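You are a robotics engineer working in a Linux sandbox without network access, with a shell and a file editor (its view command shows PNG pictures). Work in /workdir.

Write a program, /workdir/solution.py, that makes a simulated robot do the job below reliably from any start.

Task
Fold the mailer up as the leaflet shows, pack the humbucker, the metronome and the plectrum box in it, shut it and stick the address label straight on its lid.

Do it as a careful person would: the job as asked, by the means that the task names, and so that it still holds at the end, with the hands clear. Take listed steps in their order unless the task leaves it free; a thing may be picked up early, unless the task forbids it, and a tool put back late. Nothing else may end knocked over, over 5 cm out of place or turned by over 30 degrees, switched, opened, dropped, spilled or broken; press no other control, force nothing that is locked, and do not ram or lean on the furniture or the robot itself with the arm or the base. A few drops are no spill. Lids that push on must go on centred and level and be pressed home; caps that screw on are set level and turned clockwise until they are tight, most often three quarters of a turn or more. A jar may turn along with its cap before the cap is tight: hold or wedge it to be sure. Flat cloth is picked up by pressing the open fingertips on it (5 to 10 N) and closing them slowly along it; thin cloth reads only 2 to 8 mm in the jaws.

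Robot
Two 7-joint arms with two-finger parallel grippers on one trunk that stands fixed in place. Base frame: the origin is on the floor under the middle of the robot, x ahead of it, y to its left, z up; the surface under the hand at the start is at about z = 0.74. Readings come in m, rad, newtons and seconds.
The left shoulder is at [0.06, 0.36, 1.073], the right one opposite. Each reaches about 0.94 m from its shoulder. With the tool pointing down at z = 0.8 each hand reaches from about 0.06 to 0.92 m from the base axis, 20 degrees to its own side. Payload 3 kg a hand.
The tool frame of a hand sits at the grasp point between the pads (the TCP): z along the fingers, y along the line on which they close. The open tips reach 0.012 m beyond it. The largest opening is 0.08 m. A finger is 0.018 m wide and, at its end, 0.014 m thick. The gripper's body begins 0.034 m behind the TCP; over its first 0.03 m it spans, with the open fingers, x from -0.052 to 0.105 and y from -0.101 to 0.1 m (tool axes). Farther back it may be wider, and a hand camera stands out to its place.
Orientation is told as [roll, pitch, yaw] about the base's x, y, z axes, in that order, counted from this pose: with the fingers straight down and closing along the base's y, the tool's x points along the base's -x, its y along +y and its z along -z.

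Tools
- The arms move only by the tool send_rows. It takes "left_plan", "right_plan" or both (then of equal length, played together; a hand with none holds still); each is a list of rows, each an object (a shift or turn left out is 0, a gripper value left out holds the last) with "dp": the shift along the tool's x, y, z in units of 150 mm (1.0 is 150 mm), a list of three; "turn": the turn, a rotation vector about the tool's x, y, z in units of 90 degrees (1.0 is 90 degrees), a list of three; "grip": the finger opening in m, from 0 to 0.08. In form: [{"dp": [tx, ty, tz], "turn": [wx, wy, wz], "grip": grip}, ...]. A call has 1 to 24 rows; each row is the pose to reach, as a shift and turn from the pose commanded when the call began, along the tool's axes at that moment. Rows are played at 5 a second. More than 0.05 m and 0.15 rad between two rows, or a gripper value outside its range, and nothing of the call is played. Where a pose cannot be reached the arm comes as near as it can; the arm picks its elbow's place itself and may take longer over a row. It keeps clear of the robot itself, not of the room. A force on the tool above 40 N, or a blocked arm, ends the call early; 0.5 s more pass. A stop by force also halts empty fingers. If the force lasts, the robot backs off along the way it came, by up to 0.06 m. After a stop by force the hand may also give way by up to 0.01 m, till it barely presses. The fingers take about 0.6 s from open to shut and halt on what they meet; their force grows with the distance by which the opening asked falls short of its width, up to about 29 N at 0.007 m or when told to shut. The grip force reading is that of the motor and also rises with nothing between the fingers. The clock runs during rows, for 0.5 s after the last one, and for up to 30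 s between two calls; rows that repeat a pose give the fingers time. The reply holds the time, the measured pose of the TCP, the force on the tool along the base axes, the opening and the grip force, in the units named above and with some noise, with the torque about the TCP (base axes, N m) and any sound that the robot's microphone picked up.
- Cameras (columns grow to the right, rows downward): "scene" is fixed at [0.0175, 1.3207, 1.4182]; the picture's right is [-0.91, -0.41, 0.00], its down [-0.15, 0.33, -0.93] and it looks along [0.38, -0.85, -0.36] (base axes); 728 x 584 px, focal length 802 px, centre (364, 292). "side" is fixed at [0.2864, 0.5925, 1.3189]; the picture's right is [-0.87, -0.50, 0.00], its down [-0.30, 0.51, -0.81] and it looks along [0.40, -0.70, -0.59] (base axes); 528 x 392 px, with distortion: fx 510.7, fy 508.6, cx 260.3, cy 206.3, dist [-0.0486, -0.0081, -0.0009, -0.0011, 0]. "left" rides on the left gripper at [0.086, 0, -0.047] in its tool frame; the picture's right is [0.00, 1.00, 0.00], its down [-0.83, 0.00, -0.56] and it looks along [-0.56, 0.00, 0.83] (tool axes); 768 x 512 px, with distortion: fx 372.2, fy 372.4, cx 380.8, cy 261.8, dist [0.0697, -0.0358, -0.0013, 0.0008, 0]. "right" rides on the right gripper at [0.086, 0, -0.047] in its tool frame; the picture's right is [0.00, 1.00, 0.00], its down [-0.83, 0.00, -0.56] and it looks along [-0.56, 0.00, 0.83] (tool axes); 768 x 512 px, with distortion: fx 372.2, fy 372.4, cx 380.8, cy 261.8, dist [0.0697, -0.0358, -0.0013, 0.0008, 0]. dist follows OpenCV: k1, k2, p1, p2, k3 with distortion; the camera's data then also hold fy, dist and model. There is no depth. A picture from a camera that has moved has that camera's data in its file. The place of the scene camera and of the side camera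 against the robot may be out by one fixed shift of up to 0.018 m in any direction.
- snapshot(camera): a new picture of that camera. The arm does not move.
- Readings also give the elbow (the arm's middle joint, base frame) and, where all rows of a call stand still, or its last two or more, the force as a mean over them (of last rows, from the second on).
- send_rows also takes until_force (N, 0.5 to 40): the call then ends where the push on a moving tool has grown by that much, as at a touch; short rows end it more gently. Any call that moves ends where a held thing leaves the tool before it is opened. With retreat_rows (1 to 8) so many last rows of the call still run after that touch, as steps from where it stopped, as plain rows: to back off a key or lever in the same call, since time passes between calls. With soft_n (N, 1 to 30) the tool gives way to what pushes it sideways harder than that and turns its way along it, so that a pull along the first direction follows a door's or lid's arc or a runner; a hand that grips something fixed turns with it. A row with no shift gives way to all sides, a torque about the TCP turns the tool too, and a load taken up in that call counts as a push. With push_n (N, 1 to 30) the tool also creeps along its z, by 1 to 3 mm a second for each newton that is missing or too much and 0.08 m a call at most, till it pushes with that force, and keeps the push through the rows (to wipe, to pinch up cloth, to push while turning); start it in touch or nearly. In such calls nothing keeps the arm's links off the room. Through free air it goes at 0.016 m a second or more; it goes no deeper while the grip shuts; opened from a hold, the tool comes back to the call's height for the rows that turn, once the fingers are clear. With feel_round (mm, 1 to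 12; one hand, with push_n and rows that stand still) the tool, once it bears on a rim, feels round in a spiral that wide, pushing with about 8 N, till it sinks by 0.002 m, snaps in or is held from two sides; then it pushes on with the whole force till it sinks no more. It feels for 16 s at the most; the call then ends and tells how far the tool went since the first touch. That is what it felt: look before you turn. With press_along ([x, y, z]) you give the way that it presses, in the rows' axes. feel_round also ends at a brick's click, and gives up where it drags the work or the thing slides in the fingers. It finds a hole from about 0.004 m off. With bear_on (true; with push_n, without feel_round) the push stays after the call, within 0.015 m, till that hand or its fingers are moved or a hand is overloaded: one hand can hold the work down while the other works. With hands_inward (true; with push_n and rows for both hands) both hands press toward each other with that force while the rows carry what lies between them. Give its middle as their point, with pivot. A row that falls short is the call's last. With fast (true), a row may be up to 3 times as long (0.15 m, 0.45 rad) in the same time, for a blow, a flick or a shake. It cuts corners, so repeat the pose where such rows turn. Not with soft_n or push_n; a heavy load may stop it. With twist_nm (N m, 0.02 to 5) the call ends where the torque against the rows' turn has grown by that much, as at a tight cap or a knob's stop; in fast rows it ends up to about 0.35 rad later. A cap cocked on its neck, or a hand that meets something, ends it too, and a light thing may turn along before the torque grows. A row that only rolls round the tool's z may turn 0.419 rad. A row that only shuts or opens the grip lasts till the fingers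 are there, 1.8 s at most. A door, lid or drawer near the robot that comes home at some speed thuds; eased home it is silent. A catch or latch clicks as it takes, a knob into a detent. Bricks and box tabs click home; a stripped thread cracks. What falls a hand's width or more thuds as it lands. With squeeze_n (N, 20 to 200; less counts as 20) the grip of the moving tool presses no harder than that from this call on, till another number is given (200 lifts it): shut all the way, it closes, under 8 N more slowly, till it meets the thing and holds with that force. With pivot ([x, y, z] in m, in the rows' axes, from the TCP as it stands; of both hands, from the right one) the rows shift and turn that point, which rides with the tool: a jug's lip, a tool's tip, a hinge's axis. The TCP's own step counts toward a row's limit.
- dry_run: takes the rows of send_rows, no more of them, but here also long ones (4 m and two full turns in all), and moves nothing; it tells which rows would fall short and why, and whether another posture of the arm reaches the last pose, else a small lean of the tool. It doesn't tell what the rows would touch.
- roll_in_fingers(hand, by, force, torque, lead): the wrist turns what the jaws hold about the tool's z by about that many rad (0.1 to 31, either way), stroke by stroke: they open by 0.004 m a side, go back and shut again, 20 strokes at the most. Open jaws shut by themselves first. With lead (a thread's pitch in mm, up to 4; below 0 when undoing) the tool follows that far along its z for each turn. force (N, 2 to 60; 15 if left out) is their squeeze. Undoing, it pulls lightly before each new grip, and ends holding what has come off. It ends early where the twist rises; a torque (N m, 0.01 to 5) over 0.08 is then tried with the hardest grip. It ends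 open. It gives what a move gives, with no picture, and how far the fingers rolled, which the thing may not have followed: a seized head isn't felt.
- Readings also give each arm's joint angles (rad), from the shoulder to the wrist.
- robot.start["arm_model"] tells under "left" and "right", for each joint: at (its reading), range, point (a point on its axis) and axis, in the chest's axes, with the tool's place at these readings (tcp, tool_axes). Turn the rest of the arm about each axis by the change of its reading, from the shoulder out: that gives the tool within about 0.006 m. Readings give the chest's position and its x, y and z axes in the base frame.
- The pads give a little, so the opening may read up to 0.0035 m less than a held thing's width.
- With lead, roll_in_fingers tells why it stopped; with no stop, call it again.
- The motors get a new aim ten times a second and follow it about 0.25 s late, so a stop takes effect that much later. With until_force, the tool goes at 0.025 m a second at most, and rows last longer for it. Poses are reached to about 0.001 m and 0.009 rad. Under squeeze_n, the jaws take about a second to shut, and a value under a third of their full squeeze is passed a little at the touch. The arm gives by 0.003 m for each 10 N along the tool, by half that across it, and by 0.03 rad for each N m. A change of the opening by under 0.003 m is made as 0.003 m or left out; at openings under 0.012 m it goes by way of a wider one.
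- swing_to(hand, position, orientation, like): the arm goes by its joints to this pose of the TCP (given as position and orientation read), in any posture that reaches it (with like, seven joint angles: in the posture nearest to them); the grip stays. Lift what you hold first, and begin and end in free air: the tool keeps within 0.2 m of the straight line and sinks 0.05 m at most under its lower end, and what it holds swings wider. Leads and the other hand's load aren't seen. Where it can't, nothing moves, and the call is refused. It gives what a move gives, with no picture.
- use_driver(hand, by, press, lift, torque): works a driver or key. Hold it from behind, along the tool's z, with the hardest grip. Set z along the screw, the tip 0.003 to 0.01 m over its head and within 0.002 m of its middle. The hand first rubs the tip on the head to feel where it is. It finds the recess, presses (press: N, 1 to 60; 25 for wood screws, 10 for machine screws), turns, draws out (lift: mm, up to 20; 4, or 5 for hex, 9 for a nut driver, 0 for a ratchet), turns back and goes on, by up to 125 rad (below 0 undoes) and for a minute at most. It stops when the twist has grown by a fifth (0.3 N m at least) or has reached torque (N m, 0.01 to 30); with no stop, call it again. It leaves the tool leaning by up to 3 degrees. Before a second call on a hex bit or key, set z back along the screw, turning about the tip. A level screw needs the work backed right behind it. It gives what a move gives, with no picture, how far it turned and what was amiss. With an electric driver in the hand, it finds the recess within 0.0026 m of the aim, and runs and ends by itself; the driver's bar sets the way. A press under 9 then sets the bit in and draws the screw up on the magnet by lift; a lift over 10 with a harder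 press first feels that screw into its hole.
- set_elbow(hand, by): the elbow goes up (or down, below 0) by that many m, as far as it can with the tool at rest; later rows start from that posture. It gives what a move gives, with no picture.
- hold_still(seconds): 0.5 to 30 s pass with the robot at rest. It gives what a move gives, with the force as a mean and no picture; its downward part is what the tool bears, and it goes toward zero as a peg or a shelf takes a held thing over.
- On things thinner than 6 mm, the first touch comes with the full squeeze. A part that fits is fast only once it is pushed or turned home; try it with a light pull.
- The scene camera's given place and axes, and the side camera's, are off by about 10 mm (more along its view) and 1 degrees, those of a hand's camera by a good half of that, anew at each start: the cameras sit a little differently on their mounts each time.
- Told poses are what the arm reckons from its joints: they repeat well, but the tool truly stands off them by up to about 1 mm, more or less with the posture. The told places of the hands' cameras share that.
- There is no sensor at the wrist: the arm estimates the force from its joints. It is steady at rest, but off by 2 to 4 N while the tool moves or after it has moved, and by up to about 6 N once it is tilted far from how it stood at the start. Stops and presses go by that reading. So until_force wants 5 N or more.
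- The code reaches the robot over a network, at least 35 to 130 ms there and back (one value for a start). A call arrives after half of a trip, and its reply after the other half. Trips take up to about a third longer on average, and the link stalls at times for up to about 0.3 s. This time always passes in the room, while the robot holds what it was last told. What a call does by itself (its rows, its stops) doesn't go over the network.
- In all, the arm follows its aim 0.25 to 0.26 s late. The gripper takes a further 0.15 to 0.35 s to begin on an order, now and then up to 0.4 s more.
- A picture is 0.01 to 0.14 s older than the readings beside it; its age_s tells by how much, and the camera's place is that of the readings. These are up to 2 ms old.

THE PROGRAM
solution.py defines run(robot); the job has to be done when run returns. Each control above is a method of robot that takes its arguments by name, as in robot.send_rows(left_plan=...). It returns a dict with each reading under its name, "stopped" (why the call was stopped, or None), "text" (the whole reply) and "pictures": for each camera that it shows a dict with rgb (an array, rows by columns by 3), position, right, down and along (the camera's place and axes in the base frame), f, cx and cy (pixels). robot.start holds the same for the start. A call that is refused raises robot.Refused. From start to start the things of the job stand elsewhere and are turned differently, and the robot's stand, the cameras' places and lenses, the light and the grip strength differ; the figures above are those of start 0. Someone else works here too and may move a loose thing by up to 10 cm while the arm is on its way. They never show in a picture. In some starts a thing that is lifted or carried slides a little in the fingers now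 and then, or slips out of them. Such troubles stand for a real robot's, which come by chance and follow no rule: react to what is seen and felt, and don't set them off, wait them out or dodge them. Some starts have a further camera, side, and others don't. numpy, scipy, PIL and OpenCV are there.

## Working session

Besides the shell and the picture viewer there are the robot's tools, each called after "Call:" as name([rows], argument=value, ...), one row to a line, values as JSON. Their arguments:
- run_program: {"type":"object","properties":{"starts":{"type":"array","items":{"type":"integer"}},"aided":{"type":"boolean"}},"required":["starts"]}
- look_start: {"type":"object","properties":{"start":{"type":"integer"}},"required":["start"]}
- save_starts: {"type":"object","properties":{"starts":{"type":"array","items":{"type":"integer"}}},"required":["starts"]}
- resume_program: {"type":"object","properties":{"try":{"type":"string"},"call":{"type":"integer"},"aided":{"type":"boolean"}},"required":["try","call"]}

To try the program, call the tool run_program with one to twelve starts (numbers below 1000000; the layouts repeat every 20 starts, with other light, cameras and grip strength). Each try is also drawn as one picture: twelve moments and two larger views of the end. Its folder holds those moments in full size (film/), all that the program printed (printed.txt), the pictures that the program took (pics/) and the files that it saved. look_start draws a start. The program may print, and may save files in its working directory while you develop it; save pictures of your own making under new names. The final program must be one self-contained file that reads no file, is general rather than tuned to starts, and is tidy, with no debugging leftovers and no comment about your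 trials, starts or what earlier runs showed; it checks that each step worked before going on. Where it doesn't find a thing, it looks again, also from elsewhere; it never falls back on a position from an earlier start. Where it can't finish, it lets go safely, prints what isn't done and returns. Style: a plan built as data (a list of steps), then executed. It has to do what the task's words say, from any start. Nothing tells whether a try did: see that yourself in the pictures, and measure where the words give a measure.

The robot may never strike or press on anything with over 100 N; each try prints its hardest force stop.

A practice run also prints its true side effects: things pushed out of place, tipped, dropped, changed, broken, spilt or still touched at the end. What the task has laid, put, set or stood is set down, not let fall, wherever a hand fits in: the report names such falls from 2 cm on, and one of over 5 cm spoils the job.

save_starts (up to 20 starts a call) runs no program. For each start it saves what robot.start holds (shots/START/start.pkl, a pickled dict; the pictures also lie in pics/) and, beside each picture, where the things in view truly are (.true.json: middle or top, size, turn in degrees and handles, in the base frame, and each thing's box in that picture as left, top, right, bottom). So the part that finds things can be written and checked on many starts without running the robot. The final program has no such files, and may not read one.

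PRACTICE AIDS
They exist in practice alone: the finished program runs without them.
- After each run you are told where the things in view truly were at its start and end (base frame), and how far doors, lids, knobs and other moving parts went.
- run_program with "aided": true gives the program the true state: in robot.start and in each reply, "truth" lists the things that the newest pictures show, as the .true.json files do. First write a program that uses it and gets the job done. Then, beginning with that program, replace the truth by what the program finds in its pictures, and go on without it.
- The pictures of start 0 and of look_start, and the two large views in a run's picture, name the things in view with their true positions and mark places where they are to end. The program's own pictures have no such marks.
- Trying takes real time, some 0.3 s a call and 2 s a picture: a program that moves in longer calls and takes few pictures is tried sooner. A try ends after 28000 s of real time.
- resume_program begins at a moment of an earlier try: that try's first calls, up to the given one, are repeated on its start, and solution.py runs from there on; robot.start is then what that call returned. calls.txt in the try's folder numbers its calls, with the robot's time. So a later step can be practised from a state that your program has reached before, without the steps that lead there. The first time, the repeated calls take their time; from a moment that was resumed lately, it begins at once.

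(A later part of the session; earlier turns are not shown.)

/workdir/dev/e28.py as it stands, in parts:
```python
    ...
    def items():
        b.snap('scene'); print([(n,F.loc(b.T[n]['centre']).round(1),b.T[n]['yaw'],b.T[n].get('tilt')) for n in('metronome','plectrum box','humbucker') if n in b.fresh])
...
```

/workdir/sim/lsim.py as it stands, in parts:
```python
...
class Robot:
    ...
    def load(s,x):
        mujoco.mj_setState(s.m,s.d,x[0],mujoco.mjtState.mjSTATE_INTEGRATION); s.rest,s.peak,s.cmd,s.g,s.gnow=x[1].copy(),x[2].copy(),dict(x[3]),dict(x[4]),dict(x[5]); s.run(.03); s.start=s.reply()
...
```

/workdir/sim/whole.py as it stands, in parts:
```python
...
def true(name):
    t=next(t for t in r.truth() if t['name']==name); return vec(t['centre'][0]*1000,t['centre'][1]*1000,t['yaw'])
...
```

```bash
cd /workdir; for s in 5 16 9 7; do echo "#### $s"; cut -c1-230 runs/066_start$s/printed.txt | grep -v '^ *$'; done
```

```text
#### 5
== 0 find the things (call 0, t 0)
   mailer [ 435.4 -168.9  -80. ] err [ 0.4 -0.9  0. ]  | 
   humb [404.9 268.6  83.3] true [404. 271.  83.] metr [589.9 139.7 -60.8] true [590. 141. 119.] plec [438.9 180.  -26. ] true [439. 181. -26.] addr [ 362.1 -434.8 -105.3] true [ 362. -435. -105.]
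   edge 251.0 {'front': array([326.,  40., -90.]), 'left': array([510.,   5., -90.]), 'right': array([470., 120., -90.]), 'packing': array([510.,  60., -90.])} [array([ 2.7, -9.1,  0.2, -0.4,  0.2, -0.1]), array([ 1.9, -0.1,  7.3,
== 1 make room (call 41, t 46)
   mailer [ 435.4 -168.9  -80. ] err [ 0.4 -0.9  0. ]  | 
   humb [391.1 289.4  -7. ] true [392. 290. 173.] metr [710.2 218.5 -29.9] true [711. 220. 150.] plec [739.5 287.8  -7.4] true [741. 290.  -8.] addr [ 362.1 -434.8 -105.3] true [ 362. -435. -105.]
== 2 lay out the blank (call 96, t 122)
   mailer [328.2  40.2 -89.7] err [1.2 0.2 0.3]  | 
== 3 raise the back wall (call 131, t 187)
   share 0.83
   share 0.83
   share 0.82
   mailer [324.6  44.1 -86.6] err [0.6 0.1 0.4] bw25/24 | 
== 4 fold the front wall (call 151, t 221)
   share 0.82
   share 0.10
   mailer [326.6  43.8 -86.3] err [ 0.6 -0.2 -0.3] bw24/24 fw81/80 f-1/nan | 
== 5 fold the back wall (call 174, t 272)
   mailer [326.7  43.6 -86.5] err [ 0.7 -0.4 -0.5] bw82/82 fw82/80 l9/9 | 
== 6 fold and lock the left end (call 197, t 336)
   [243] fold_end/square_up: stopped in row 8 (left hand): the held thing left the tool; the commanded pose is now the measured one
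   [257] fold_end/press_home:  heard: click
   share 0.85
   share 0.84
   share 0.86
   mailer [510.7   6.4 -90.2] err [ 0.7  0.4 -0.2] bw88/88 fw94/90 l7/6 lfe90/89 lbe90/89 low98/90 lwt99/88 liw91/91 | 
== 7 fold and lock the right end (call 272, t 476)
   [314] fold_end/press_home:  heard: click
   share 0.85
   mailer [510.8  60.1 -89.8] err [0.8 1.1 0.2] bw89/89 fw94/90 l6/6 lfe90/89 lbe90/89 low98/90 lwt99/88 liw91/91 rfe90/89 rbe90/89 row89/90 rwt100/92 riw92/87 | 
== 8 pack the metronome (call 330, t 581)
   mailer [513.4  62.4 -90.5] err [0.4 0.4 0.5] bw89/89 fw94/90 l6/6 lfe90/89 lbe90/89 low98/90 lwt99/88 liw91/91 rfe90/89 rbe90/89 row89/90 rwt100/92 riw92/87 | 
   humb [391.1 289.4  -7. ] true [392. 290. 173.] metr [514.2 101.1   0.2] true [518. 104. 180.] plec [739.5 287.8  -7.4] true [741. 290.  -8.] addr [ 362.1 -434.8 -105.3] true [ 362. -435. -105.]
== 9 pack the plectrum box (call 364, t 628)
   mailer [515.8  61.1 -89. ] err [-0.2  0.1 -0. ] bw89/89 fw94/90 l6/6 lfe90/89 lbe90/89 low98/90 lwt99/88 liw91/91 rfe90/89 rbe90/89 row89/90 rwt100/92 riw92/87 | 
   humb [391.1 289.4  -7. ] true [392. 290. 173.] metr [514.2 101.1   0.2] true [ 520.  103. -179.] plec [516.6  21.3  -0.5] true [519.  22.   0.] addr [ 362.1 -434.8 -105.3] true [ 362. -435. -105.]
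== 10 pack the humbucker (call 396, t 674)
   mailer [521.   60.7 -88.8] err [0.  0.7 0.2] bw90/89 fw94/90 l5/6 lfe90/89 lbe90/89 low98/90 lwt99/88 liw91/91 rfe90/89 rbe90/89 row89/90 rwt100/92 riw92/87 | 
   humb [519.3  61.1   1. ] true [ 522.   62. -179.] metr [514.2 101.1   0.2] true [ 525.  120. -180.] plec [516.6  21.3  -0.5] true [526.   5.   3.] addr [ 362.1 -434.8 -105.3] true [ 362. -435. -105.]
== 11 fold the lid's left wing (call 435, t 728)
   mailer [531.   59.6 -88.6] err [0.  0.6 0.4] bw90/89 fw94/90 l4/6 lfe90/89 lbe90/89 low98/90 lwt99/88 liw91/91 rfe90/89 rbe90/89 row89/90 rwt100/92 riw92/87 llw94/88 | 
== 12 fold the lid's right wing (call 463, t 780)
   mailer [535.5  60.6 -88.2] err [ 0.5  0.6 -0.2] bw90/89 fw94/90 l3/4 lfe90/89 lbe90/89 low98/90 lwt99/88 liw91/91 rfe90/89 rbe90/89 row89/90 rwt100/92 riw92/87 llw94/88 rlw94/90 | 
== 13 crease the tuck flap (call 491, t 834)
   share 0.86
   mailer [536.3  60.3 -88.3] err [ 0.3  1.3 -0.3] bw89/89 fw94/90 l5/5 lfe90/89 lbe90/89 low98/90 lwt99/88 liw91/92 rfe90/89 rbe90/89 row89/90 rwt100/92 riw92/87 llw94/88 rlw95/90 tf24/25 | 
== 14 fold the tuck flap (call 517, t 879)
   mailer [536.7  60.2 -88. ] err [ 0.7  1.2 -0. ] bw89/89 fw93/90 l5/5 lfe90/89 lbe90/89 low98/90 lwt99/87 liw91/92 rfe90/89 rbe90/89 row89/90 rwt100/92 riw92/87 llw94/88 rlw95/90 tf50/48 | 
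== 15 shut the lid (call 542, t 921)
   [563] shut_lid: stopped in row 1 (right hand): the held thing left the tool; the commanded pose is now the measured one
   mailer [535.8  58.8 -88.4] err [-0.2  0.8 -0.4] bw92/91 fw93/89 l90/89 lfe90/89 lbe90/89 low98/90 lwt99/87 liw91/92 rfe90/89 rbe90/89 row89/90 rwt100/92 riw92/87 llw90/89 rlw90/90 tf90/90 | 
== 16 lay the label on the lid (call 581, t 986)
   label in hand [538.2  40.8 -88.4] meant [536.3  41.8 -88.4]
   true label {'centre': [0.537, 0.042, 0.806], 'yaw': -88.0, 'tilt': 0, 'foot_top_z': [0.795, 0.816]}
   label on lid [540.6  42.  -88.9] {'centre': [0.541, 0.043, 0.794], 'yaw': -89.0, 'tilt': 3, 'foot_top_z': [0.792, 0.796]}
   mailer [535.8  58.8 -88.4] err [-4.2 -2.2  0.6] bw92/91 fw93/89 l90/91 lfe90/89 lbe90/89 low98/90 lwt99/87 liw91/92 rfe90/89 rbe90/89 row89/90 rwt100/92 riw92/87 llw90/89 rlw90/90 tf90/88 | 
   humb [519.3  61.1   1. ] true [ 540.   62. -179.] metr [514.2 101.1   0.2] true [ 543.  120. -180.] plec [516.6  21.3  -0.5] true [544.   5.   3.] addr [ 362.4 -436.  -105.2] true [541.  43. -89.]
== 17 press the label on straight (call 609, t 1041)
   label on lid [540.6  42.  -88.9] {'centre': [0.541, 0.043, 0.794], 'yaw': -89.0, 'tilt': 3, 'foot_top_z': [0.792, 0.796]}
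   label on lid [541.   42.2 -88.8] {'centre': [0.542, 0.043, 0.794], 'yaw': -89.0, 'tilt': 3, 'foot_top_z': [0.792, 0.796]}
   mailer [535.8  58.8 -88.4] err [-4.2 -2.2  0.6] bw92/91 fw93/89 l90/92 lfe90/89 lbe90/89 low98/90 lwt99/87 liw91/92 rfe90/89 rbe90/89 row89/90 rwt100/92 riw92/87 llw90/89 rlw90/90 tf90/88 | 
   humb [519.3  61.1   1. ] true [ 540.   63. -179.] metr [514.2 101.1   0.2] true [ 543.  121. -180.] plec [516.6  21.3  -0.5] true [545.   5.   3.] addr [ 362.4 -436.  -105.2] true [542.  43. -89.]
The mailer is packed, shut and labelled.
#### 16
== 0 find the things (call 0, t 0)
   mailer [566.1 -14.2  95.5] err [-0.9 -0.2 -0.5]  | 
   humb [401.6 230.7  48.4] true [ 402.  231. -131.] metr [549.3 338.1  67.4] true [550. 338.  68.] plec [651.1 233.7 -85.6] true [652. 234. -86.] addr [ 422.5 -271.9  -90.7] true [ 423. -272.  -91.]
   edge 299.0 {'front': array([374.,  40., -90.]), 'left': array([510.,  15., -90.]), 'right': array([510., 170., -90.]), 'packing': array([510.,  60., -90.])} [array([ 3.6, -2.1, -3.4,  0. ,  0.6, -0. ]), array([ 1.9, -5.3,  3.9,
== 1 make room (call 41, t 47)
   mailer [566.1 -14.2  95.5] err [-0.9 -0.2 -0.5]  | 
   humb [759.4 301.  -29.6] true [760. 301. 150.] metr [ 398.8  350.  -119.5] true [ 399.  350. -120.] plec [700.  270.   59.3] true [ 700.  270. -120.] addr [ 422.5 -271.9  -90.7] true [ 423. -272.  -91.]
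== 2 lay out the blank (call 101, t 137)
   mailer [371.3  40.6 270.2] err [  0.3  -0.4 360.2]  | 
== 3 raise the back wall (call 203, t 335)
   mailer [367.   41.  270.2] err [  0.   -0.  360.2] bw24/24 | 
== 4 fold the front wall (call 223, t 369)
   mailer [370.5  40.2 270.8] err [ -4.5   0.2 359.8] bw24/23 fw80/80 f23/nan | 
== 5 fold the back wall (call 246, t 419)
   mailer [364.4  40.  268.7] err [ -0.6  -0.  359.7] bw82/82 fw81/80 l7/8 | 
== 6 fold and lock the left end (call 266, t 477)
   [302] fold_end/roll_side_wall: stopped in row 2 (left hand): the held thing left the tool; the commanded pose is now the measured one
   [330] fold_end/press_home:  heard: click
   share 0.84
   share 0.85
   mailer [511.1  15.4 -89.7] err [0.1 1.4 0.3] bw89/88 fw94/90 l7/8 lfe90/89 lbe90/90 low96/90 lwt99/79 liw91/100 | 
== 7 fold and lock the right end (call 345, t 622)
   [385] fold_end/press_home: stopped in row 4 (right hand): the force on the tool passed its limit at 40 N (the readings are from after the stop); the commanded pose is now the measured one
Trouble while trying to fold and lock the right end: stopped in row 4 (right hand): the force on the tool passed its limit at 40 N (the readings are from after the stop); the commanded pose is now the measured one
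   share 0.64
   share 0.79
   [424] fold_end/roll_side_wall:  heard: click
   share 0.85
   share 0.85
   share 0.79
   mailer [513.6 170.7 -90.1] err [ 0.6 -0.3 -0.1] bw91/89 fw93/90 l6/8 lfe90/89 lbe90/89 low96/90 lwt99/78 liw91/101 rfe90/89 rbe90/90 row98/90 rwt46/93 riw1/86 | 
Not done: fold and lock the right end, pack the metronome, pack the plectrum box, pack the humbucker, fold the lid's left wing, fold the lid's right wing, crease the tuck flap, fold the tuck flap, shut the lid, lay the label on th
#### 9
== 0 find the things (call 0, t 0)
   mailer [509.6 -59.9  40.4] err [0.6 1.1 0.4]  | 
   humb [525.7 280.1 -17.3] true [526. 279. -17.] metr [416.3 270.   29.2] true [ 417.  269. -151.] plec [742.9 318.3  19.7] true [ 742.  317. -160.] addr [ 630.  -320.8  -90.1] true [ 631. -321.  -90.]
   edge 350.5 {'front': array([425.5,  40. , -90. ]), 'left': array([510.,  10., -90.]), 'right': array([510., 120., -90.]), 'packing': array([510.,  60., -90.])} [array([-1.9,  3.6,  6.1, -0.3, -0.5, -0.1]), array([ 3.3, -0.3, -5
== 1 make room (call 41, t 48)
   mailer [509.6 -59.9  40.4] err [0.6 1.1 0.4]  | 
   humb [581.7 346.1  15.2] true [582. 346.  15.] metr [ 419.6  379.9 -119. ] true [419. 379.  60.] plec [742.9 318.3  19.7] true [ 742.  317. -160.] addr [ 630.  -320.8  -90.1] true [ 631. -321.  -90.]
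== 2 lay out the blank (call 77, t 101)
   share 0.79
   share 0.79
   share 0.79
   share 0.75
   share 0.75
   share 0.75
   share 0.81
   share 0.81
   share 0.81
   mailer [428.8  40.6 -89. ] err [0.8 0.6 0. ]  | 
== 3 raise the back wall (call 137, t 209)
   share 0.82
   share 0.81
   share 0.82
   mailer [426.3  41.3 -88.6] err [ 0.3  0.3 -0.6] bw25/24 | 
== 4 fold the front wall (call 157, t 244)
   mailer [431.3  41.2 -87.9] err [-3.7  0.2  0.1] bw25/23 fw78/79 f24/nan | 
== 5 fold the back wall (call 180, t 293)
   mailer [430.9  41.6 -88.4] err [-0.1  0.6 -0.4] bw81/82 fw80/79 l10/9 | 
== 6 fold and lock the left end (call 200, t 350)
   [242] fold_end/square_up/leave_front_wall/swing: stopped (left hand): the held thing left the tool; the commanded pose is now the measured one
   [244] fold_end/square_up/leave_front_wall/swing:  right hand out of reach, approached as far as the arm can: row 1 (row 1: joint 6, 7 at its end (1 is at the shoulder); short by 0.004 m and 0.017 rad)
Trouble while trying to fold and lock the left end: a pose is out of reach
   [248] back_off:  right hand out of reach, approached as far as the arm can: row 1 (row 1: joint 6, 7 at its end (1 is at the shoulder); short by 0.008 m and 0.017 rad)
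   share 0.04
   share 0.10
   share 0.12
   share 0.04
   share 0.11
   share 0.10
   share 0.03
   share 0.09
   share 0.11
   mailer [510.  10. -90.] err [117. -34.  28.] bw81/77 fw80/78 l10/6 lfe90/82 lbe90/82 | low/52 lwt/34 liw/70
Giving up: the mailer does not look as it should
Not done: fold and lock the left end, fold and lock the right end, pack the metronome, pack the plectrum box, pack the humbucker, fold the lid's left wing, fold the lid's right wing, crease the tuck flap, fold the tuck flap, shut 
#### 7
== 0 find the things (call 0, t 0)
   mailer [ 445.5 -117.2 -112.9] err [-0.5 -0.2  0.1]  | 
   humb [549.  196.1  86.7] true [549. 197.  87.] metr [436.5 353.9   4.7] true [435. 356.   5.] plec [610.  310.4 -24.9] true [611. 312. -25.] addr [ 580.7 -386.   -61.6] true [ 581. -386.  -61.]
   edge 300.0 {'front': array([375.,  40., -90.]), 'left': array([460.,  10., -90.]), 'right': array([480., 120., -90.]), 'packing': array([510.,  60., -90.])} [array([ 3.2, -4.7,  6.3, -0.6,  0.5,  0.5]), array([ 4.6,  1.6, -7.2,
== 1 make room (call 41, t 45)
   [56] make_room/pick: stopped in row 5 (left hand): the force on the tool passed its limit at 40 N (the readings are from after the stop); the commanded pose is now the measured one
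Trouble while trying to make room: stopped in row 5 (left hand): the force on the tool passed its limit at 40 N (the readings are from after the stop); the commanded pose is now the measured one
   [75] make_room/pick: stopped in row 5 (left hand): the force on the tool passed its limit at 40 N (the readings are from after the stop); the commanded pose is now the measured one
Trouble while trying to make room: stopped in row 5 (left hand): the force on the tool passed its limit at 40 N (the readings are from after the stop); the commanded pose is now the measured one
   [108] make_room/pick: stopped in row 5 (left hand): the force on the tool passed its limit at 40 N (the readings are from after the stop); the commanded pose is now the measured one
Trouble while trying to make room: stopped in row 5 (left hand): the force on the tool passed its limit at 40 N (the readings are from after the stop); the commanded pose is now the measured one
   mailer [ 445.5 -117.2 -112.9] err [-0.5 -0.2  0.1]  | 
   humb [549.  196.1  86.7] true [549. 197.  87.] metr [436.5 353.9   4.7] true [435. 356.   5.] plec [610.7 312.2 -25.2] true [611. 312. -25.] addr [ 580.7 -386.   -61.6] true [ 581. -386.  -61.]
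Not done: make room, lay out the blank, raise the back wall, fold the front wall, fold the back wall, fold and lock the left end, fold and lock the right end, pack the metronome, pack the plectrum box, pack the humbucker, fold the
```

View /workdir/runs/066_start5/film.png

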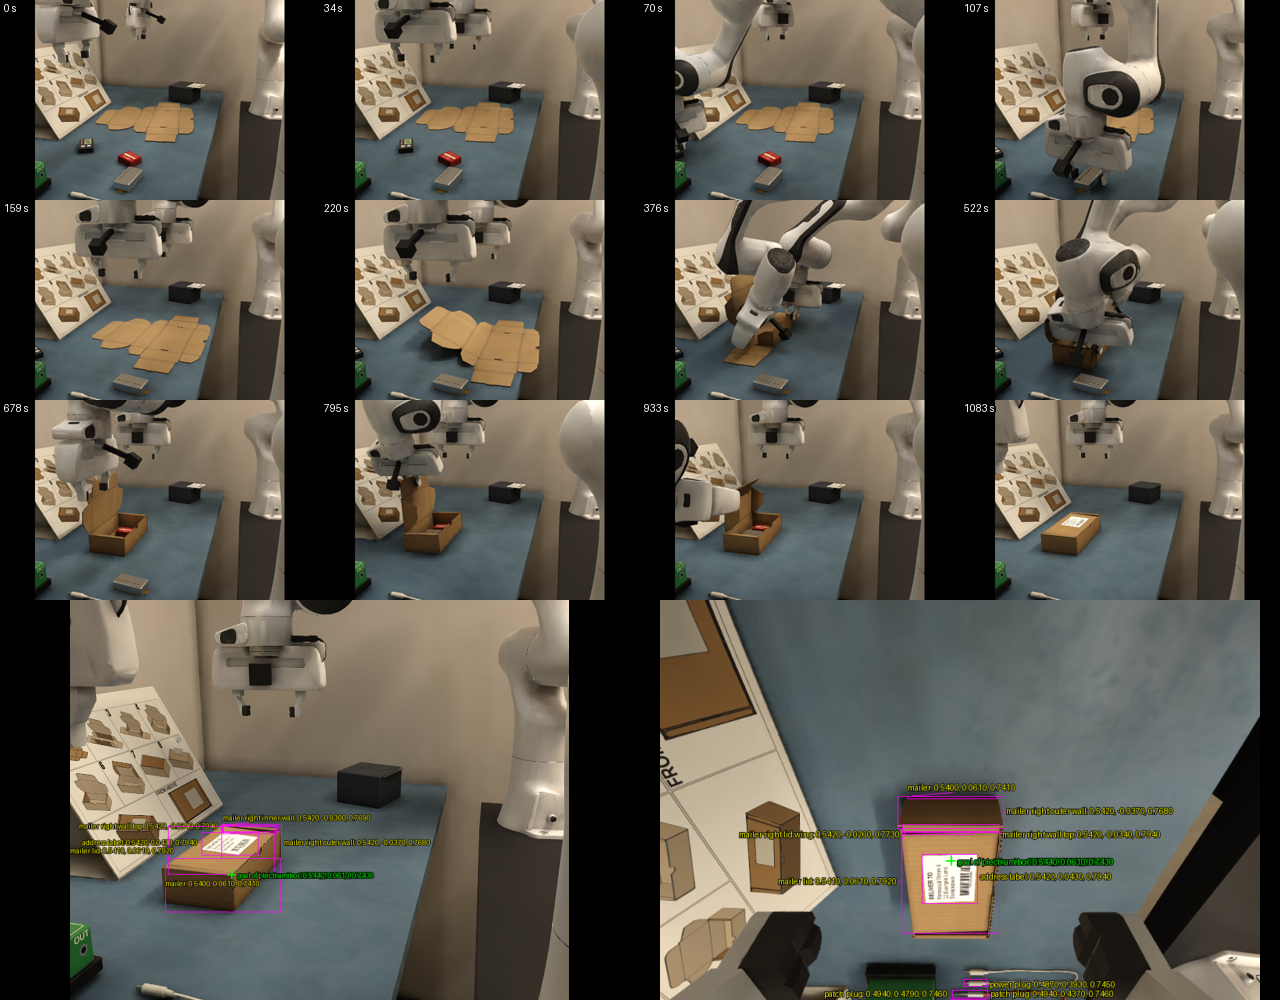

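```bash
cd /workdir; cat tr.sh; ./tr.sh 066_start9 228 250 q | cut -c1-330
```

```text
#!/bin/bash
# tr.sh run from to [q]: trace lines
sed -n "$2,$3p" runs/$1/trace.txt | grep -v 'snapshot' | sed 's/  */ /g; s/\[ /[/g; s/send_rows //; s/ (the readings.*//; s/stopped in/STOP/' | if [ -z "$4" ]; then sed 's/ q\[[^]]*\]//g'; else cat; fi | cut -c1-260
228 fold_end/roll_side_wall t=412.4 L p[481.7 169.6 814.5] F[1.3 3.1 -0.9] w9.9 q[0.28, 0.34, -0.05, 2.45, 1.48, 0.83, -1.1] R p[458.7 -58. 783.9] F[-2.9 -4.1 16.7] w2.7 q[0.35, 0.46, 0.34, 2.38, 1.09, 0.18, -2.0] 
229 fold_end/roll_side_wall t=413.8 L p[482. 164.3 808.2] F[1. 1.9 1.1] w44.9 q[0.27, 0.37, -0.05, 2.44, 1.52, 0.86, -1.14] R p[458.8 -57.9 783.9] F[-2.8 -4.3 16.4] w2.7 q[0.34, 0.46, 0.34, 2.38, 1.09, 0.18, -2.0] 
230 fold_end/roll_side_wall t=415.1 L p[481.2 155. 801.2] F[1.2 2.5 1.5] w59.8 q[0.28, 0.39, -0.03, 2.43, 1.54, 0.85, -1.14] R p[458.9 -57.9 783.9] F[-1. -2. 13.] w2.7 q[0.34, 0.46, 0.34, 2.38, 1.09, 0.18, -2.0] 
231 fold_end/roll_side_wall t=416.6 L p[481.6 137.4 801.3] F[0.8 2.6 1.7] w54.7 q[0.3, 0.4, -0.01, 2.41, 1.57, 0.83, -1.13] R p[458.9 -57.9 783.8] F[-1.9 -3.2 14.8] w2.7 q[0.34, 0.46, 0.34, 2.38, 1.09, 0.18, -2.0] 
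232 fold_end/roll_side_wall t=417.7 L p[482.1 121.2 805.6] F[2.1 3.5 1.1] w47.6 q[0.34, 0.39, 0.01, 2.4, 1.57, 0.76, -1.08] R p[459. -57.9 783.8] F[-2.4 -3.4 14.5] w2.7 q[0.34, 0.46, 0.34, 2.38, 1.09, 0.18, -2.0] 
233 fold_end/roll_side_wall t=419.2 L p[481.8 105.1 808.8] F[1.7 4.3 2.3] w41.5 q[0.38, 0.38, 0.03, 2.39, 1.57, 0.7, -1.03] R p[459. -57.9 783.8] F[-0.9 -3.3 13.5] w2.7 q[0.34, 0.46, 0.34, 2.38, 1.09, 0.18, -2.0] 
234 fold_end/roll_side_wall t=420.5 L p[481.4 96.2 804. ] F[-0.2 1.5 2.7] w41.7 q[0.56, 0.37, -0.0, 2.38, 1.22, 0.4, -0.58] R p[459. -57.8 783.8] F[-1.6 -3.5 14.5] w2.7 q[0.34, 0.46, 0.34, 2.38, 1.09, 0.18, -2.0] 
235 fold_end/roll_side_wall t=422.6 L p[487.2 93.1 795.6] F[-1.8 2.1 4.1] w37.7 q[0.39, 0.4, 0.17, 2.41, 0.34, 0.25, 0.21] R p[459.1 -57.8 783.8] F[-1.9 -2.7 14.6] w2.7 q[0.34, 0.46, 0.34, 2.38, 1.09, 0.18, -2.0] 
236 fold_end/roll_side_wall t=424.1 L p[490.4 94.5 784.7] F[1.1 1.4 5.2] w29.9 q[0.59, 0.44, -0.03, 2.36, 0.05, 0.34, 0.52] R p[459.2 -57.8 784.1] F[-2. -4.3 15. ] w2.7 q[0.34, 0.46, 0.34, 2.38, 1.1, 0.18, -2.0] 
237 fold_end/roll_side_wall t=425.5 L p[490.5 99.1 780.4] F[-2.7 2.7 14.4] w21.4 q[0.58, 0.45, -0.03, 2.36, 0.05, 0.32, 0.5] R p[459.2 -57.7 784.1] F[-2. -4. 15.5] w2.7 q[0.34, 0.46, 0.34, 2.38, 1.1, 0.18, -2.0] 
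238 fold_end/square_up t=427.2 L p[492. 101.1 773.4] F[-3.2 4.5 24. ] w17.9 q[0.57, 0.47, -0.03, 2.36, 0.05, 0.31, 0.5] R p[459.2 -57.7 784.1] F[0. -2.6 12.1] w2.7 q[0.34, 0.46, 0.34, 2.38, 1.1, 0.18, -2.01] 
239 fold_end/square_up/leave_front_wall t=428.0 L p[492. 101.2 772.2] F[-2.4 3.6 21.9] w17.7 q[0.57, 0.47, -0.03, 2.36, 0.05, 0.31, 0.5] R p[459. -57.7 784.1] F[2. -2.8 1.7] w2.7 q[0.34, 0.46, 0.35, 2.38, 1.1, 0.18, -2.01] 
240 fold_end/square_up/leave_front_wall/grip t=429.6 L p[492.2 101.3 771. ] F[-0.9 3. 19. ] w17.2 q[0.57, 0.47, -0.03, 2.36, 0.05, 0.3, 0.5] R p[457.8 -57. 783.8] F[0. -1.4 1.2] w29.8 q[0.35, 0.45, 0.33, 2.38, 1.07, 0.19, -1.99] 
241 fold_end/square_up/leave_front_wall t=432.9 L p[492. 101.3 768.3] F[2.8 1. 11.3] w16.8 q[0.57, 0.48, -0.03, 2.36, 0.05, 0.3, 0.5] R p[436. -91.3 914.6] F[-0.9 0.7 2.2] w29.8 q[-0.63, 0.7, 1.45, 2.29, 2.09, -0.57, -3.24] 
242 swing_to fold_end/square_up/leave_front_wall/swing t=433.8 L p[491.3 101.5 766.6] F[0.6 0.2 -0.8] w16.8 q[0.57, 0.48, -0.03, 2.35, 0.05, 0.3, 0.5] R p[436.2 -90.8 914.4] F[1.3 0.9 2.5] w29.8 q[-0.62, 0.71, 1.45, 2.28, 2.09, -0.58, -3.23] stopped (left hand
243 hold_still fold_end/square_up/leave_front_wall/swing/wait t=435.0 L p[491.4 101.6 766.9] F[0.4 0.2 -0.7] w16.7 q[0.57, 0.48, -0.03, 2.35, 0.05, 0.3, 0.5] R p[436.2 -90.8 914.3] F[1.1 0.8 2.5] w29.8 q[-0.62, 0.71, 1.45, 2.28, 2.09, -0.58, -3.23] 
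244 fold_end/square_up/leave_front_wall/swing t=436.4 L p[491.6 101.2 766.8] F[0.2 0.5 -0.7] w16.3 q[0.57, 0.48, -0.03, 2.35, 0.05, 0.3, 0.5] R p[448.7 -108.3 925.6] F[-1.2 0.8 2.2] w80.1 q[-0.54, 0.54, 1.26, 2.15, 2.5, -0.57, -3.64] right hand out of reach, a
245 back_off t=437.7 L p[491.6 101.1 770.3] F[1.4 -0.6 0.6] w36.4 q[0.57, 0.47, -0.03, 2.35, 0.05, 0.31, 0.5] R p[448.6 -108.2 925.5] F[-1. 0.7 2.4] w80.1 q[-0.54, 0.54, 1.26, 2.15, 2.5, -0.57, -3.64] 
246 back_off t=441.6 L p[491.8 102.1 1000.1] F[0.1 -0.4 0.6] w36.4 q[0.57, -0.04, -0.04, 2.32, 0.0, 0.86, 0.54] R p[448.7 -108.2 925.5] F[-0.3 1.3 1.3] w80.1 q[-0.54, 0.54, 1.26, 2.15, 2.5, -0.57, -3.64] 
247 back_off t=443.2 L p[492. 102. 1000.] F[-0.1 -0.4 0.5] w36.4 q[0.57, -0.04, -0.04, 2.32, 0.0, 0.86, 0.54] R p[447.6 -108.8 928.5] F[0.7 0.8 0.7] w80.1 q[-0.55, 0.54, 1.27, 2.15, 2.51, -0.57, -3.65] 
248 back_off t=444.0 L p[491.9 102. 1000. ] F[-0.5 0.1 0.9] w36.4 q[0.57, -0.04, -0.04, 2.32, 0.0, 0.86, 0.54] R p[446.3 -110.8 934. ] F[0. 0.5 0.7] w80.1 q[-0.58, 0.52, 1.29, 2.17, 2.52, -0.57, -3.64] right hand out of reach, approached as far as the arm can:
249 swing_to back_off/swing t=445.5 L p[479.7 240.2 1042.4] F[0.2 -1. -0.6] w36.4 q[0.33, -0.3, -0.05, 2.48, -0.02, 0.96, 0.29] R p[446.4 -110.3 934.3] F[-0.3 -0.3 1.1] w80.1 q[-0.57, 0.52, 1.29, 2.17, 2.52, -0.57, -3.64] 
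250 hold_still back_off/swing/wait t=446.6 L p[479.7 240.3 1042.3] F[0. -1. -0.6] w36.4 q[0.33, -0.3, -0.05, 2.48, -0.02, 0.96, 0.29] R p[446.4 -110.4 934.3] F[-0.2 -0.5 0.9] w80.1 q[-0.57, 0.52, 1.29, 2.17, 2.52, -0.57, -3.64] 
```

```bash
cd /workdir; ./tr.sh 066_start16 365 390 | cut -c1-220; echo; ./tr.sh 066_start16 296 332 | cut -c1-220
```

```text
365 swing_to fold_end/fold_back_ear/swing t=675.3 L p[460.1 237.5 784.2] F[-1. 0. 18.4] w2.6 R p[489.7 -32.2 882. ] F[0.7 -0.5 -0.1] w16.3 
366 hold_still fold_end/fold_back_ear/swing/wait t=676.5 L p[460.1 237.5 784.2] F[-1.3 -1.2 17.6] w2.6 R p[489.8 -32.2 882. ] F[0.8 -0.5 -0.1] w16.3 
367 fold_end/fold_back_ear/swing t=677.8 L p[460. 237.5 784.2] F[-1.4 -1. 17.8] w2.6 R p[489.5 -32.3 882.2] F[0.7 -0.4 -0.1] w0.0 
368 fold_end/roll_side_wall t=679.2 L p[454.4 244.3 787.9] F[0.6 0. 1.2] w2.6 R p[481.8 -69. 846.7] F[-0.1 -2.1 -1. ] w0.0 
369 fold_end/roll_side_wall t=680.4 L p[454.3 244.2 787.9] F[-0.3 -0.7 1.3] w2.6 R p[481.3 -68.9 766.5] F[0.5 -1.7 -0.6] w0.0 
370 fold_end/roll_side_wall t=682.8 L p[458.9 238.5 784.4] F[-5.1 2.4 18.7] w2.6 R p[481.7 -34.9 777.5] F[-0.4 -2.6 -0.3] w0.0 
371 fold_end/roll_side_wall t=683.9 L p[459.1 238.5 784.4] F[-4.6 2.5 18.7] w2.6 R p[481.7 -20.3 790.6] F[-0.1 -2.7 0.1] w0.0 
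372 fold_end/roll_side_wall t=684.9 L p[459.1 238.5 784.4] F[-4.3 1.7 18.4] w2.6 R p[481.6 -3.9 804.7] F[-0.7 -4. -0.7] w0.0 
373 fold_end/roll_side_wall t=686.4 L p[459.2 238.5 784.4] F[-2.7 2.3 18.1] w2.6 R p[481.7 10.1 813.9] F[-0.2 -1.8 -0.1] w10.0 
374 fold_end/roll_side_wall t=687.8 L p[459.3 238.4 784.4] F[-2.5 2.1 18.2] w2.6 R p[482.3 16.3 807.9] F[1. -2.4 0.4] w44.8 
375 fold_end/roll_side_wall t=689.1 L p[459.3 238.4 784.4] F[-2. 1.8 17.7] w2.6 R p[481.9 25.1 800.9] F[-0.2 -1.9 0.9] w59.9 
376 fold_end/roll_side_wall t=690.2 L p[459.3 238.4 784.4] F[-1.8 1.5 17.4] w2.6 R p[482.2 42.4 800.9] F[-0.2 -3.3 -0.7] w54.8 
377 fold_end/roll_side_wall t=691.3 L p[459.4 238.4 784.4] F[-1.6 1.3 17. ] w3.0 R p[482.4 60. 804.9] F[0.1 -6. -0.6] w47.4 
378 fold_end/roll_side_wall t=692.9 L p[459.4 238.4 784.4] F[-2.4 2.2 18.5] w3.0 R p[482.3 74.9 808.3] F[0.8 -4.7 0.8] w42.5 
379 fold_end/roll_side_wall t=694.1 L p[459.4 238.6 784.5] F[-1.8 1.3 17.4] w2.6 R p[481.6 83.4 802.2] F[-0.4 -4.5 1. ] w42.5 
380 fold_end/roll_side_wall t=695.3 L p[459.5 238.7 784.5] F[-2.8 2. 18. ] w2.6 R p[487.7 85.7 793.5] F[-1.2 -2.5 1.4] w38.5 
381 fold_end/roll_side_wall t=696.4 L p[459.6 238.9 784.5] F[-1.6 1.9 17.9] w3.0 R p[490.8 85. 784.2] F[-0.5 -2.2 5.3] w30.0 
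382 fold_end/roll_side_wall t=697.7 L p[459.6 238.9 784.4] F[-1.3 2.4 18. ] w3.0 R p[490.8 80.3 777.2] F[-1.2 -1.7 8.5] w20.7 
383 fold_end t=700.3 L p[459.8 236.5 784.3] F[-0.8 -2.8 16.9] w2.6 R p[489. 73.7 773.8] F[-0.2 6.2 -3.7] w14.4 
384 fold_end t=702.4 L p[459.9 236.4 784.2] F[-0.2 -3.1 16.3] w2.6 R p[491.8 73.6 764.5] F[0. -6.1 8.7] w12.2 
385 fold_end/press_home t=703.7 L p[459.9 237.1 784.4] F[0.3 -0.5 -0.6] w3.0 R p[492.3 71.9 763.3] F[-0.9 -1.3 -0.5] w21.8 STOP row 4 (right hand): the force on the tool passed its limit at 40 N
386 back_off t=705.1 L p[460.1 236.8 786.9] F[-0.9 -0.6 -0.6] w22.6 R p[492.5 73.4 763.3] F[-1. -1.2 -1.2] w11.8 
387 back_off t=709.0 L p[459.2 259. 999.7] F[-0.5 -1.1 -0.9] w22.6 R p[492.5 73.3 763.3] F[-0.3 -2.2 -0.5] w11.8 
388 back_off t=710.3 L p[459.2 258.9 999.6] F[-0.5 -1.1 -0.7] w22.6 R p[492.8 73.3 766.5] F[0.6 -0.3 -1. ] w31.8 
389 back_off t=714.4 L p[459.2 258.9 999.6] F[-0.2 -0.7 -0.6] w22.6 R p[492.5 72.9 1000.3] F[-1.8 -2. -1.8] w31.8 
391 swing_to back_off/swing t=717.1 L p[459.5 259.2 999.5] F[-0.6 -0.5 -0.2] w22.6 R p[480.1 -240.2 1041.8] F[0.9 0.4 -0.1] w31.8 

296 fold_end/roll_side_wall t=544.1 L p[481.7 160.3 801. ] F[0.6 0.9 1.9] w59.9 R p[458.3 -54.4 784.8] F[-2.6 -4.2 14.6] w2.6 
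297 fold_end/roll_side_wall t=545.1 L p[481.3 143. 800.7] F[-0.3 1.3 0.2] w54.8 R p[458.3 -54.4 784.7] F[-3.4 -3.6 15.7] w2.6 
298 fold_end/roll_side_wall t=546.2 L p[482. 125.7 804.6] F[-0.1 3. 0.3] w47.4 R p[458.4 -54.3 784.7] F[-2.6 -4.7 15.4] w2.6 
299 fold_end/roll_side_wall t=547.7 L p[482.1 110.4 808.2] F[0.9 2.1 1.4] w41.4 R p[458.4 -54.3 784.7] F[-4.7 -6.2 17.4] w2.6 
300 fold_end/roll_side_wall t=549.0 L p[481.9 101.8 803. ] F[-0.5 1.8 3.5] w41.4 R p[458.4 -54.3 784.7] F[-2.1 -3.5 14.4] w2.6 
301 fold_end/roll_side_wall t=551.1 L p[487.7 98.7 795. ] F[-1.4 0.9 3.2] w37.7 R p[458.4 -54.2 784.7] F[-2.4 -3.2 17.5] w2.6 
302 fold_end/roll_side_wall t=553.3 L p[490.2 100.4 784.7] F[0.9 1.1 0.6] w30.3 R p[458.3 -54.1 784.7] F[-0.8 -1.2 -0.2] w2.6 STOP row 2 (left hand): the held thing left the tool; the commanded pose is now the measured o
303 fold_end/roll_side_wall t=554.1 L p[490.3 100.3 783.6] F[-0.3 1. 5.8] w30.3 R p[459.4 -54. 784.6] F[-3.7 -4.8 14.4] w2.6 
304 fold_end/roll_side_wall t=555.5 L p[490.5 104.2 777.8] F[-2. 1.3 7.8] w23.3 R p[459.5 -53.7 784.5] F[-4.5 -5. 17.2] w2.6 
305 fold_end/square_up t=557.2 L p[491.1 105.8 775.5] F[-8.9 6.2 33.4] w19.6 R p[459.4 -53.7 784.5] F[-3.7 -5.3 15.8] w2.6 
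306 fold_end/square_up/leave_front_wall t=558.0 L p[491.4 106.1 774.4] F[-7.6 6.1 31.7] w19.2 R p[459.3 -53.7 784.5] F[0.5 -4.3 2.1] w2.6 
307 fold_end/square_up/leave_front_wall/grip t=559.7 L p[491.8 105.9 773.7] F[-6.3 5.7 29.5] w18.9 R p[459.4 -53.5 784.8] F[0.6 -1.3 -0.2] w29.6 
308 fold_end/square_up/leave_front_wall t=562.2 L p[492.2 106. 772.3] F[-4.8 5.3 26.5] w18.9 R p[437. -86.6 914.8] F[0. -1.3 -0.7] w29.6 
309 swing_to fold_end/square_up/leave_front_wall/swing t=566.0 L p[492.4 106.2 770.3] F[-2.1 4.1 21.6] w18.1 R p[509.6 -184.8 982.9] F[-0.2 -0.2 -0.3] w29.6 
310 hold_still fold_end/square_up/leave_front_wall/swing/wait t=567.2 L p[492.4 106.3 770.2] F[-1.9 4.1 20.8] w17.8 R p[509.6 -184.7 982.6] F[-0.3 -0.3 -0.5] w29.6 
311 fold_end/square_up/leave_front_wall/swing t=568.8 L p[492.7 106.5 769.1] F[-1. 3.7 18.6] w17.8 R p[510.2 -185.1 981.7] F[0. -0.5 -0.7] w79.5 
312 fold_end/square_up t=574.1 L p[491.8 106. 765.2] F[1.3 1.8 7.7] w18.1 R p[613.2 -12. 941.8] F[0.1 -1. -0.6] w79.5 
313 fold_end/square_up t=576.4 L p[491.4 105.5 765.1] F[0.9 -1.5 7.3] w17.8 R p[543.2 -12.8 951.1] F[3. -0.2 0.9] w79.5 
314 fold_end/square_up t=577.6 L p[491.1 107.7 764.9] F[-1.1 -3.9 9.2] w8.5 R p[543.3 -12.7 950.7] F[2. 0.5 0.2] w79.5 
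315 fold_end/square_up t=578.9 L p[491.1 107.8 764.7] F[-5.3 -1.9 16.4] w8.9 R p[543.3 -12.7 950.1] F[2.9 -0.7 -1.3] w79.9 
316 fold_end/square_up t=583.8 L p[491.4 108.1 764.6] F[-2.6 -1.8 14.2] w8.9 R p[510.6 -185.6 981.3] F[0.1 0.6 -1.2] w79.5 
317 swing_to fold_end/square_up/take_front_wall/swing t=585.7 L p[491.4 108.1 764.6] F[-3. -1.4 14.8] w8.9 R p[430.8 -86.4 935.8] F[1.8 -0.6 0.1] w79.5 
318 hold_still fold_end/square_up/take_front_wall/swing/wait t=586.8 L p[491.4 108.2 764.6] F[-3.5 -1.5 15. ] w8.9 R p[430.6 -86.4 936. ] F[0.9 -0.8 0.5] w79.5 
319 fold_end/square_up/take_front_wall/swing t=588.1 L p[491.5 108.2 764.6] F[-2.8 -1.9 14.5] w8.9 R p[431.2 -86.1 935.3] F[-0.3 -1.6 0.3] w45.5 
320 fold_end/square_up/take_front_wall t=590.7 L p[491.5 108.2 764.6] F[-2.5 -1.9 13.7] w8.9 R p[452.3 -53.3 785. ] F[-0.4 -0.1 0.5] w29.6 
321 fold_end/square_up/take_front_wall/pinch/grip t=592.0 L p[491.7 108.2 764.7] F[-2.7 -1.6 14.8] w8.9 R p[452.3 -53.4 785.1] F[0. -0.7 0.7] w2.6 
322 fold_end/square_up/take_front_wall t=593.0 L p[493.2 109.3 764.6] F[2.7 -0.4 14.2] w8.9 R p[458.1 -52.8 785.2] F[-5.6 -3.7 4.3] w3.7 
323 fold_end/square_up t=594.1 L p[493.2 109.4 764.6] F[3.4 -0.3 12.9] w8.9 R p[460.9 -52.7 785.5] F[-3.2 -4.6 9. ] w3.3 
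324 fold_end/press_home t=595.4 L p[493. 108.5 764. ] F[0.2 2.6 15.6] w11.8 R p[462.3 -52.5 785.3] F[1.9 -3.3 6.9] w3.0 
325 fold_end/press_home t=596.6 L p[492.9 109.5 763.9] F[-0.4 1.9 18.6] w8.9 R p[462. -52.2 785.3] F[1.7 -0.6 6.1] w2.6 
326 fold_end/press_home t=597.9 L p[493. 108.5 763.4] F[1.2 4.8 18.4] w11.8 R p[462. -52.2 785.3] F[1.8 -1. 6.3] w2.6 
327 fold_end/press_home t=599.1 L p[492.8 109.3 763.9] F[1.3 2.9 18.2] w8.9 R p[461.7 -52.4 785.3] F[0.6 -2.3 7. ] w2.6 
328 fold_end/press_home t=600.3 L p[492.8 108.3 763.6] F[-0.2 7. 19.7] w12.9 R p[461.7 -52.4 785.3] F[0.5 -2.6 6.8] w2.6 
329 fold_end/press_home t=601.6 L p[492.7 109.5 763.5] F[-0.4 4.5 20.2] w8.9 R p[461.5 -52.4 785.3] F[0.2 -2. 6.6] w2.6 
330 fold_end/press_home t=602.8 L p[493. 108.6 762.5] F[-1.1 3.8 20.4] w11.8 R p[461.5 -52.4 785.3] F[0.3 -2. 6.1] w2.6 heard: click
331 fold_end t=604.9 L p[489.3 159.9 865.6] F[0.3 -1.3 -0.3] w30.0 R p[461.5 -52.4 785.3] F[-0.7 -2.8 7.7] w2.6 
332 swing_to fold_end/swing t=608.0 L p[509.4 215. 981.4] F[0.2 -0.5 0.1] w30.0 R p[461.5 -52.4 785.3] F[-1.2 -2.2 7.5] w2.6 
```

```bash
cd /workdir; ./tr.sh 066_start7 50 58 | cut -c1-220; ls runs/066_start7/pics/*.png | tail -12; grep -o '"name": "[^"]*"' -h shots/7/pics/*.true.json shots/7/*.true.json 2>/dev/null | sort | uniq -c | grep -v mailer; python3 - <<'E'
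import json,glob
for n in (7,16,1):
  seen=set()
  for f in glob.glob(f'/workdir/shots/{n}/**/*.true.json',recursive=True):
    d=json.load(open(f))
    for t in (d if isinstance(d,list) else d.get('things',d)):
        if t['name'] not in seen and 'mailer' not in t['name'] and 'plug' not in t['name']: seen.add(t['name']); print(n,{k:v for k,v in t.items() if k in('name','centre','size','yaw','top')})
E
```

```text
50 make_room/pick/grip t=60.9 L p[611.1 313.6 771.5] F[0. 1.5 -0.2] w74.1 R p[560.2 -189.8 1042.1] F[1.7 0.1 -0.1] w79.9 
51 make_room/pick t=62.3 L p[610.1 313.6 919.7] F[-0.5 1.3 -0.1] w74.1 R p[560.4 -189.8 1041.9] F[1.2 0.7 0.2] w79.9 
52 make_room/pick/sight/views_from/travel t=63.5 L p[610.2 312.3 921.9] F[-0.2 2.8 0.7] w79.9 R p[560.2 -189.8 1042.1] F[0.9 0.5 -0.1] w79.9 
53 hold_still make_room/pick/sight/views_from/wait t=64.7 L p[610.2 312.6 921.7] F[-0.4 2.7 0.6] w79.9 R p[560.2 -189.8 1042.1] F[1. 0.5 -0.1] w79.9 
55 make_room/pick t=66.3 L p[610. 311.2 787.5] F[-2.5 1. -0.8] w59.8 R p[559.9 -189.9 1042.3] F[1.3 0.3 0.1] w79.9 
56 make_room/pick t=67.8 L p[611. 311.6 771.7] F[-0.5 1.4 0.1] w59.8 R p[560.3 -189.9 1042. ] F[0.7 0.6 0. ] w79.9 STOP row 5 (left hand): the force on the tool passed its limit at 40 N
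57 back_off t=69.1 L p[610.6 311.7 775.2] F[-0.9 1.8 -0.8] w79.9 R p[560.2 -189.9 1042.1] F[0.7 0.7 0.2] w79.9 
58 back_off t=72.9 L p[610.4 312.4 1000.3] F[0.7 1.9 -1.1] w79.9 R p[560.2 -189.9 1042.1] F[1.1 0.8 0.9] w79.9 
runs/066_start7/pics/026_left.png
runs/066_start7/pics/027_right.png
runs/066_start7/pics/037_left.png
runs/066_start7/pics/038_right.png
runs/066_start7/pics/047_left.png
runs/066_start7/pics/048_right.png
runs/066_start7/pics/056_left.png
runs/066_start7/pics/064_left.png
runs/066_start7/pics/088_left.png
runs/066_start7/pics/111_left.png
runs/066_start7/pics/120_left.png
runs/066_start7/pics/128_left.png
      4 "name": "address label"
      4 "name": "humbucker"
      4 "name": "metronome"
      4 "name": "patch plug"
      4 "name": "plectrum box"
      4 "name": "power lead"
      8 "name": "power plug"
7 {'name': 'humbucker', 'centre': [0.549, 0.197, 0.75], 'size': [0.084, 0.038, 0.021], 'yaw': 87.0}
7 {'name': 'metronome', 'centre': [0.435, 0.356, 0.749], 'size': [0.064, 0.04, 0.018], 'yaw': 5.0}
7 {'name': 'plectrum box', 'centre': [0.611, 0.312, 0.749], 'size': [0.05, 0.038, 0.018], 'yaw': -25.0}
7 {'name': 'address label', 'centre': [0.581, -0.386, 0.816], 'size': [0.08, 0.06, 0.0], 'yaw': -61.0}
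7 {'name': 'power lead', 'centre': [0.425, 0.422, 0.742]}
16 {'name': 'humbucker', 'centre': [0.402, 0.231, 0.75], 'size': [0.084, 0.038, 0.021], 'yaw': -131.0}
16 {'name': 'metronome', 'centre': [0.55, 0.338, 0.749], 'size': [0.064, 0.04, 0.018], 'yaw': 68.0}
16 {'name': 'plectrum box', 'centre': [0.652, 0.234, 0.749], 'size': [0.05, 0.038, 0.018], 'yaw': -86.0}
16 {'name': 'address label', 'centre': [0.423, -0.272, 0.816], 'size': [0.08, 0.06, 0.0], 'yaw': -91.0}
16 {'name': 'label feeder', 'centre': [0.476, -0.273, 0.777], 'size': [0.12, 0.118, 0.075], 'yaw': -91.0}
1 {'name': 'humbucker', 'centre': [0.586, 0.333, 0.75], 'size': [0.084, 0.038, 0.021], 'yaw': 125.0}
1 {'name': 'metronome', 'centre': [0.635, 0.217, 0.749], 'size': [0.064, 0.04, 0.018], 'yaw': 26.0}
1 {'name': 'plectrum box', 'centre': [0.737, 0.342, 0.749], 'size': [0.05, 0.038, 0.018], 'yaw': 141.0}
1 {'name': 'address label', 'centre': [0.647, -0.33, 0.816], 'size': [0.08, 0.06, 0.0], 'yaw': -109.0}
1 {'name': 'power lead', 'centre': [0.575, 0.472, 0.742]}
1 {'name': 'patch lead', 'centre': [0.573, 0.558, 0.743]}
```

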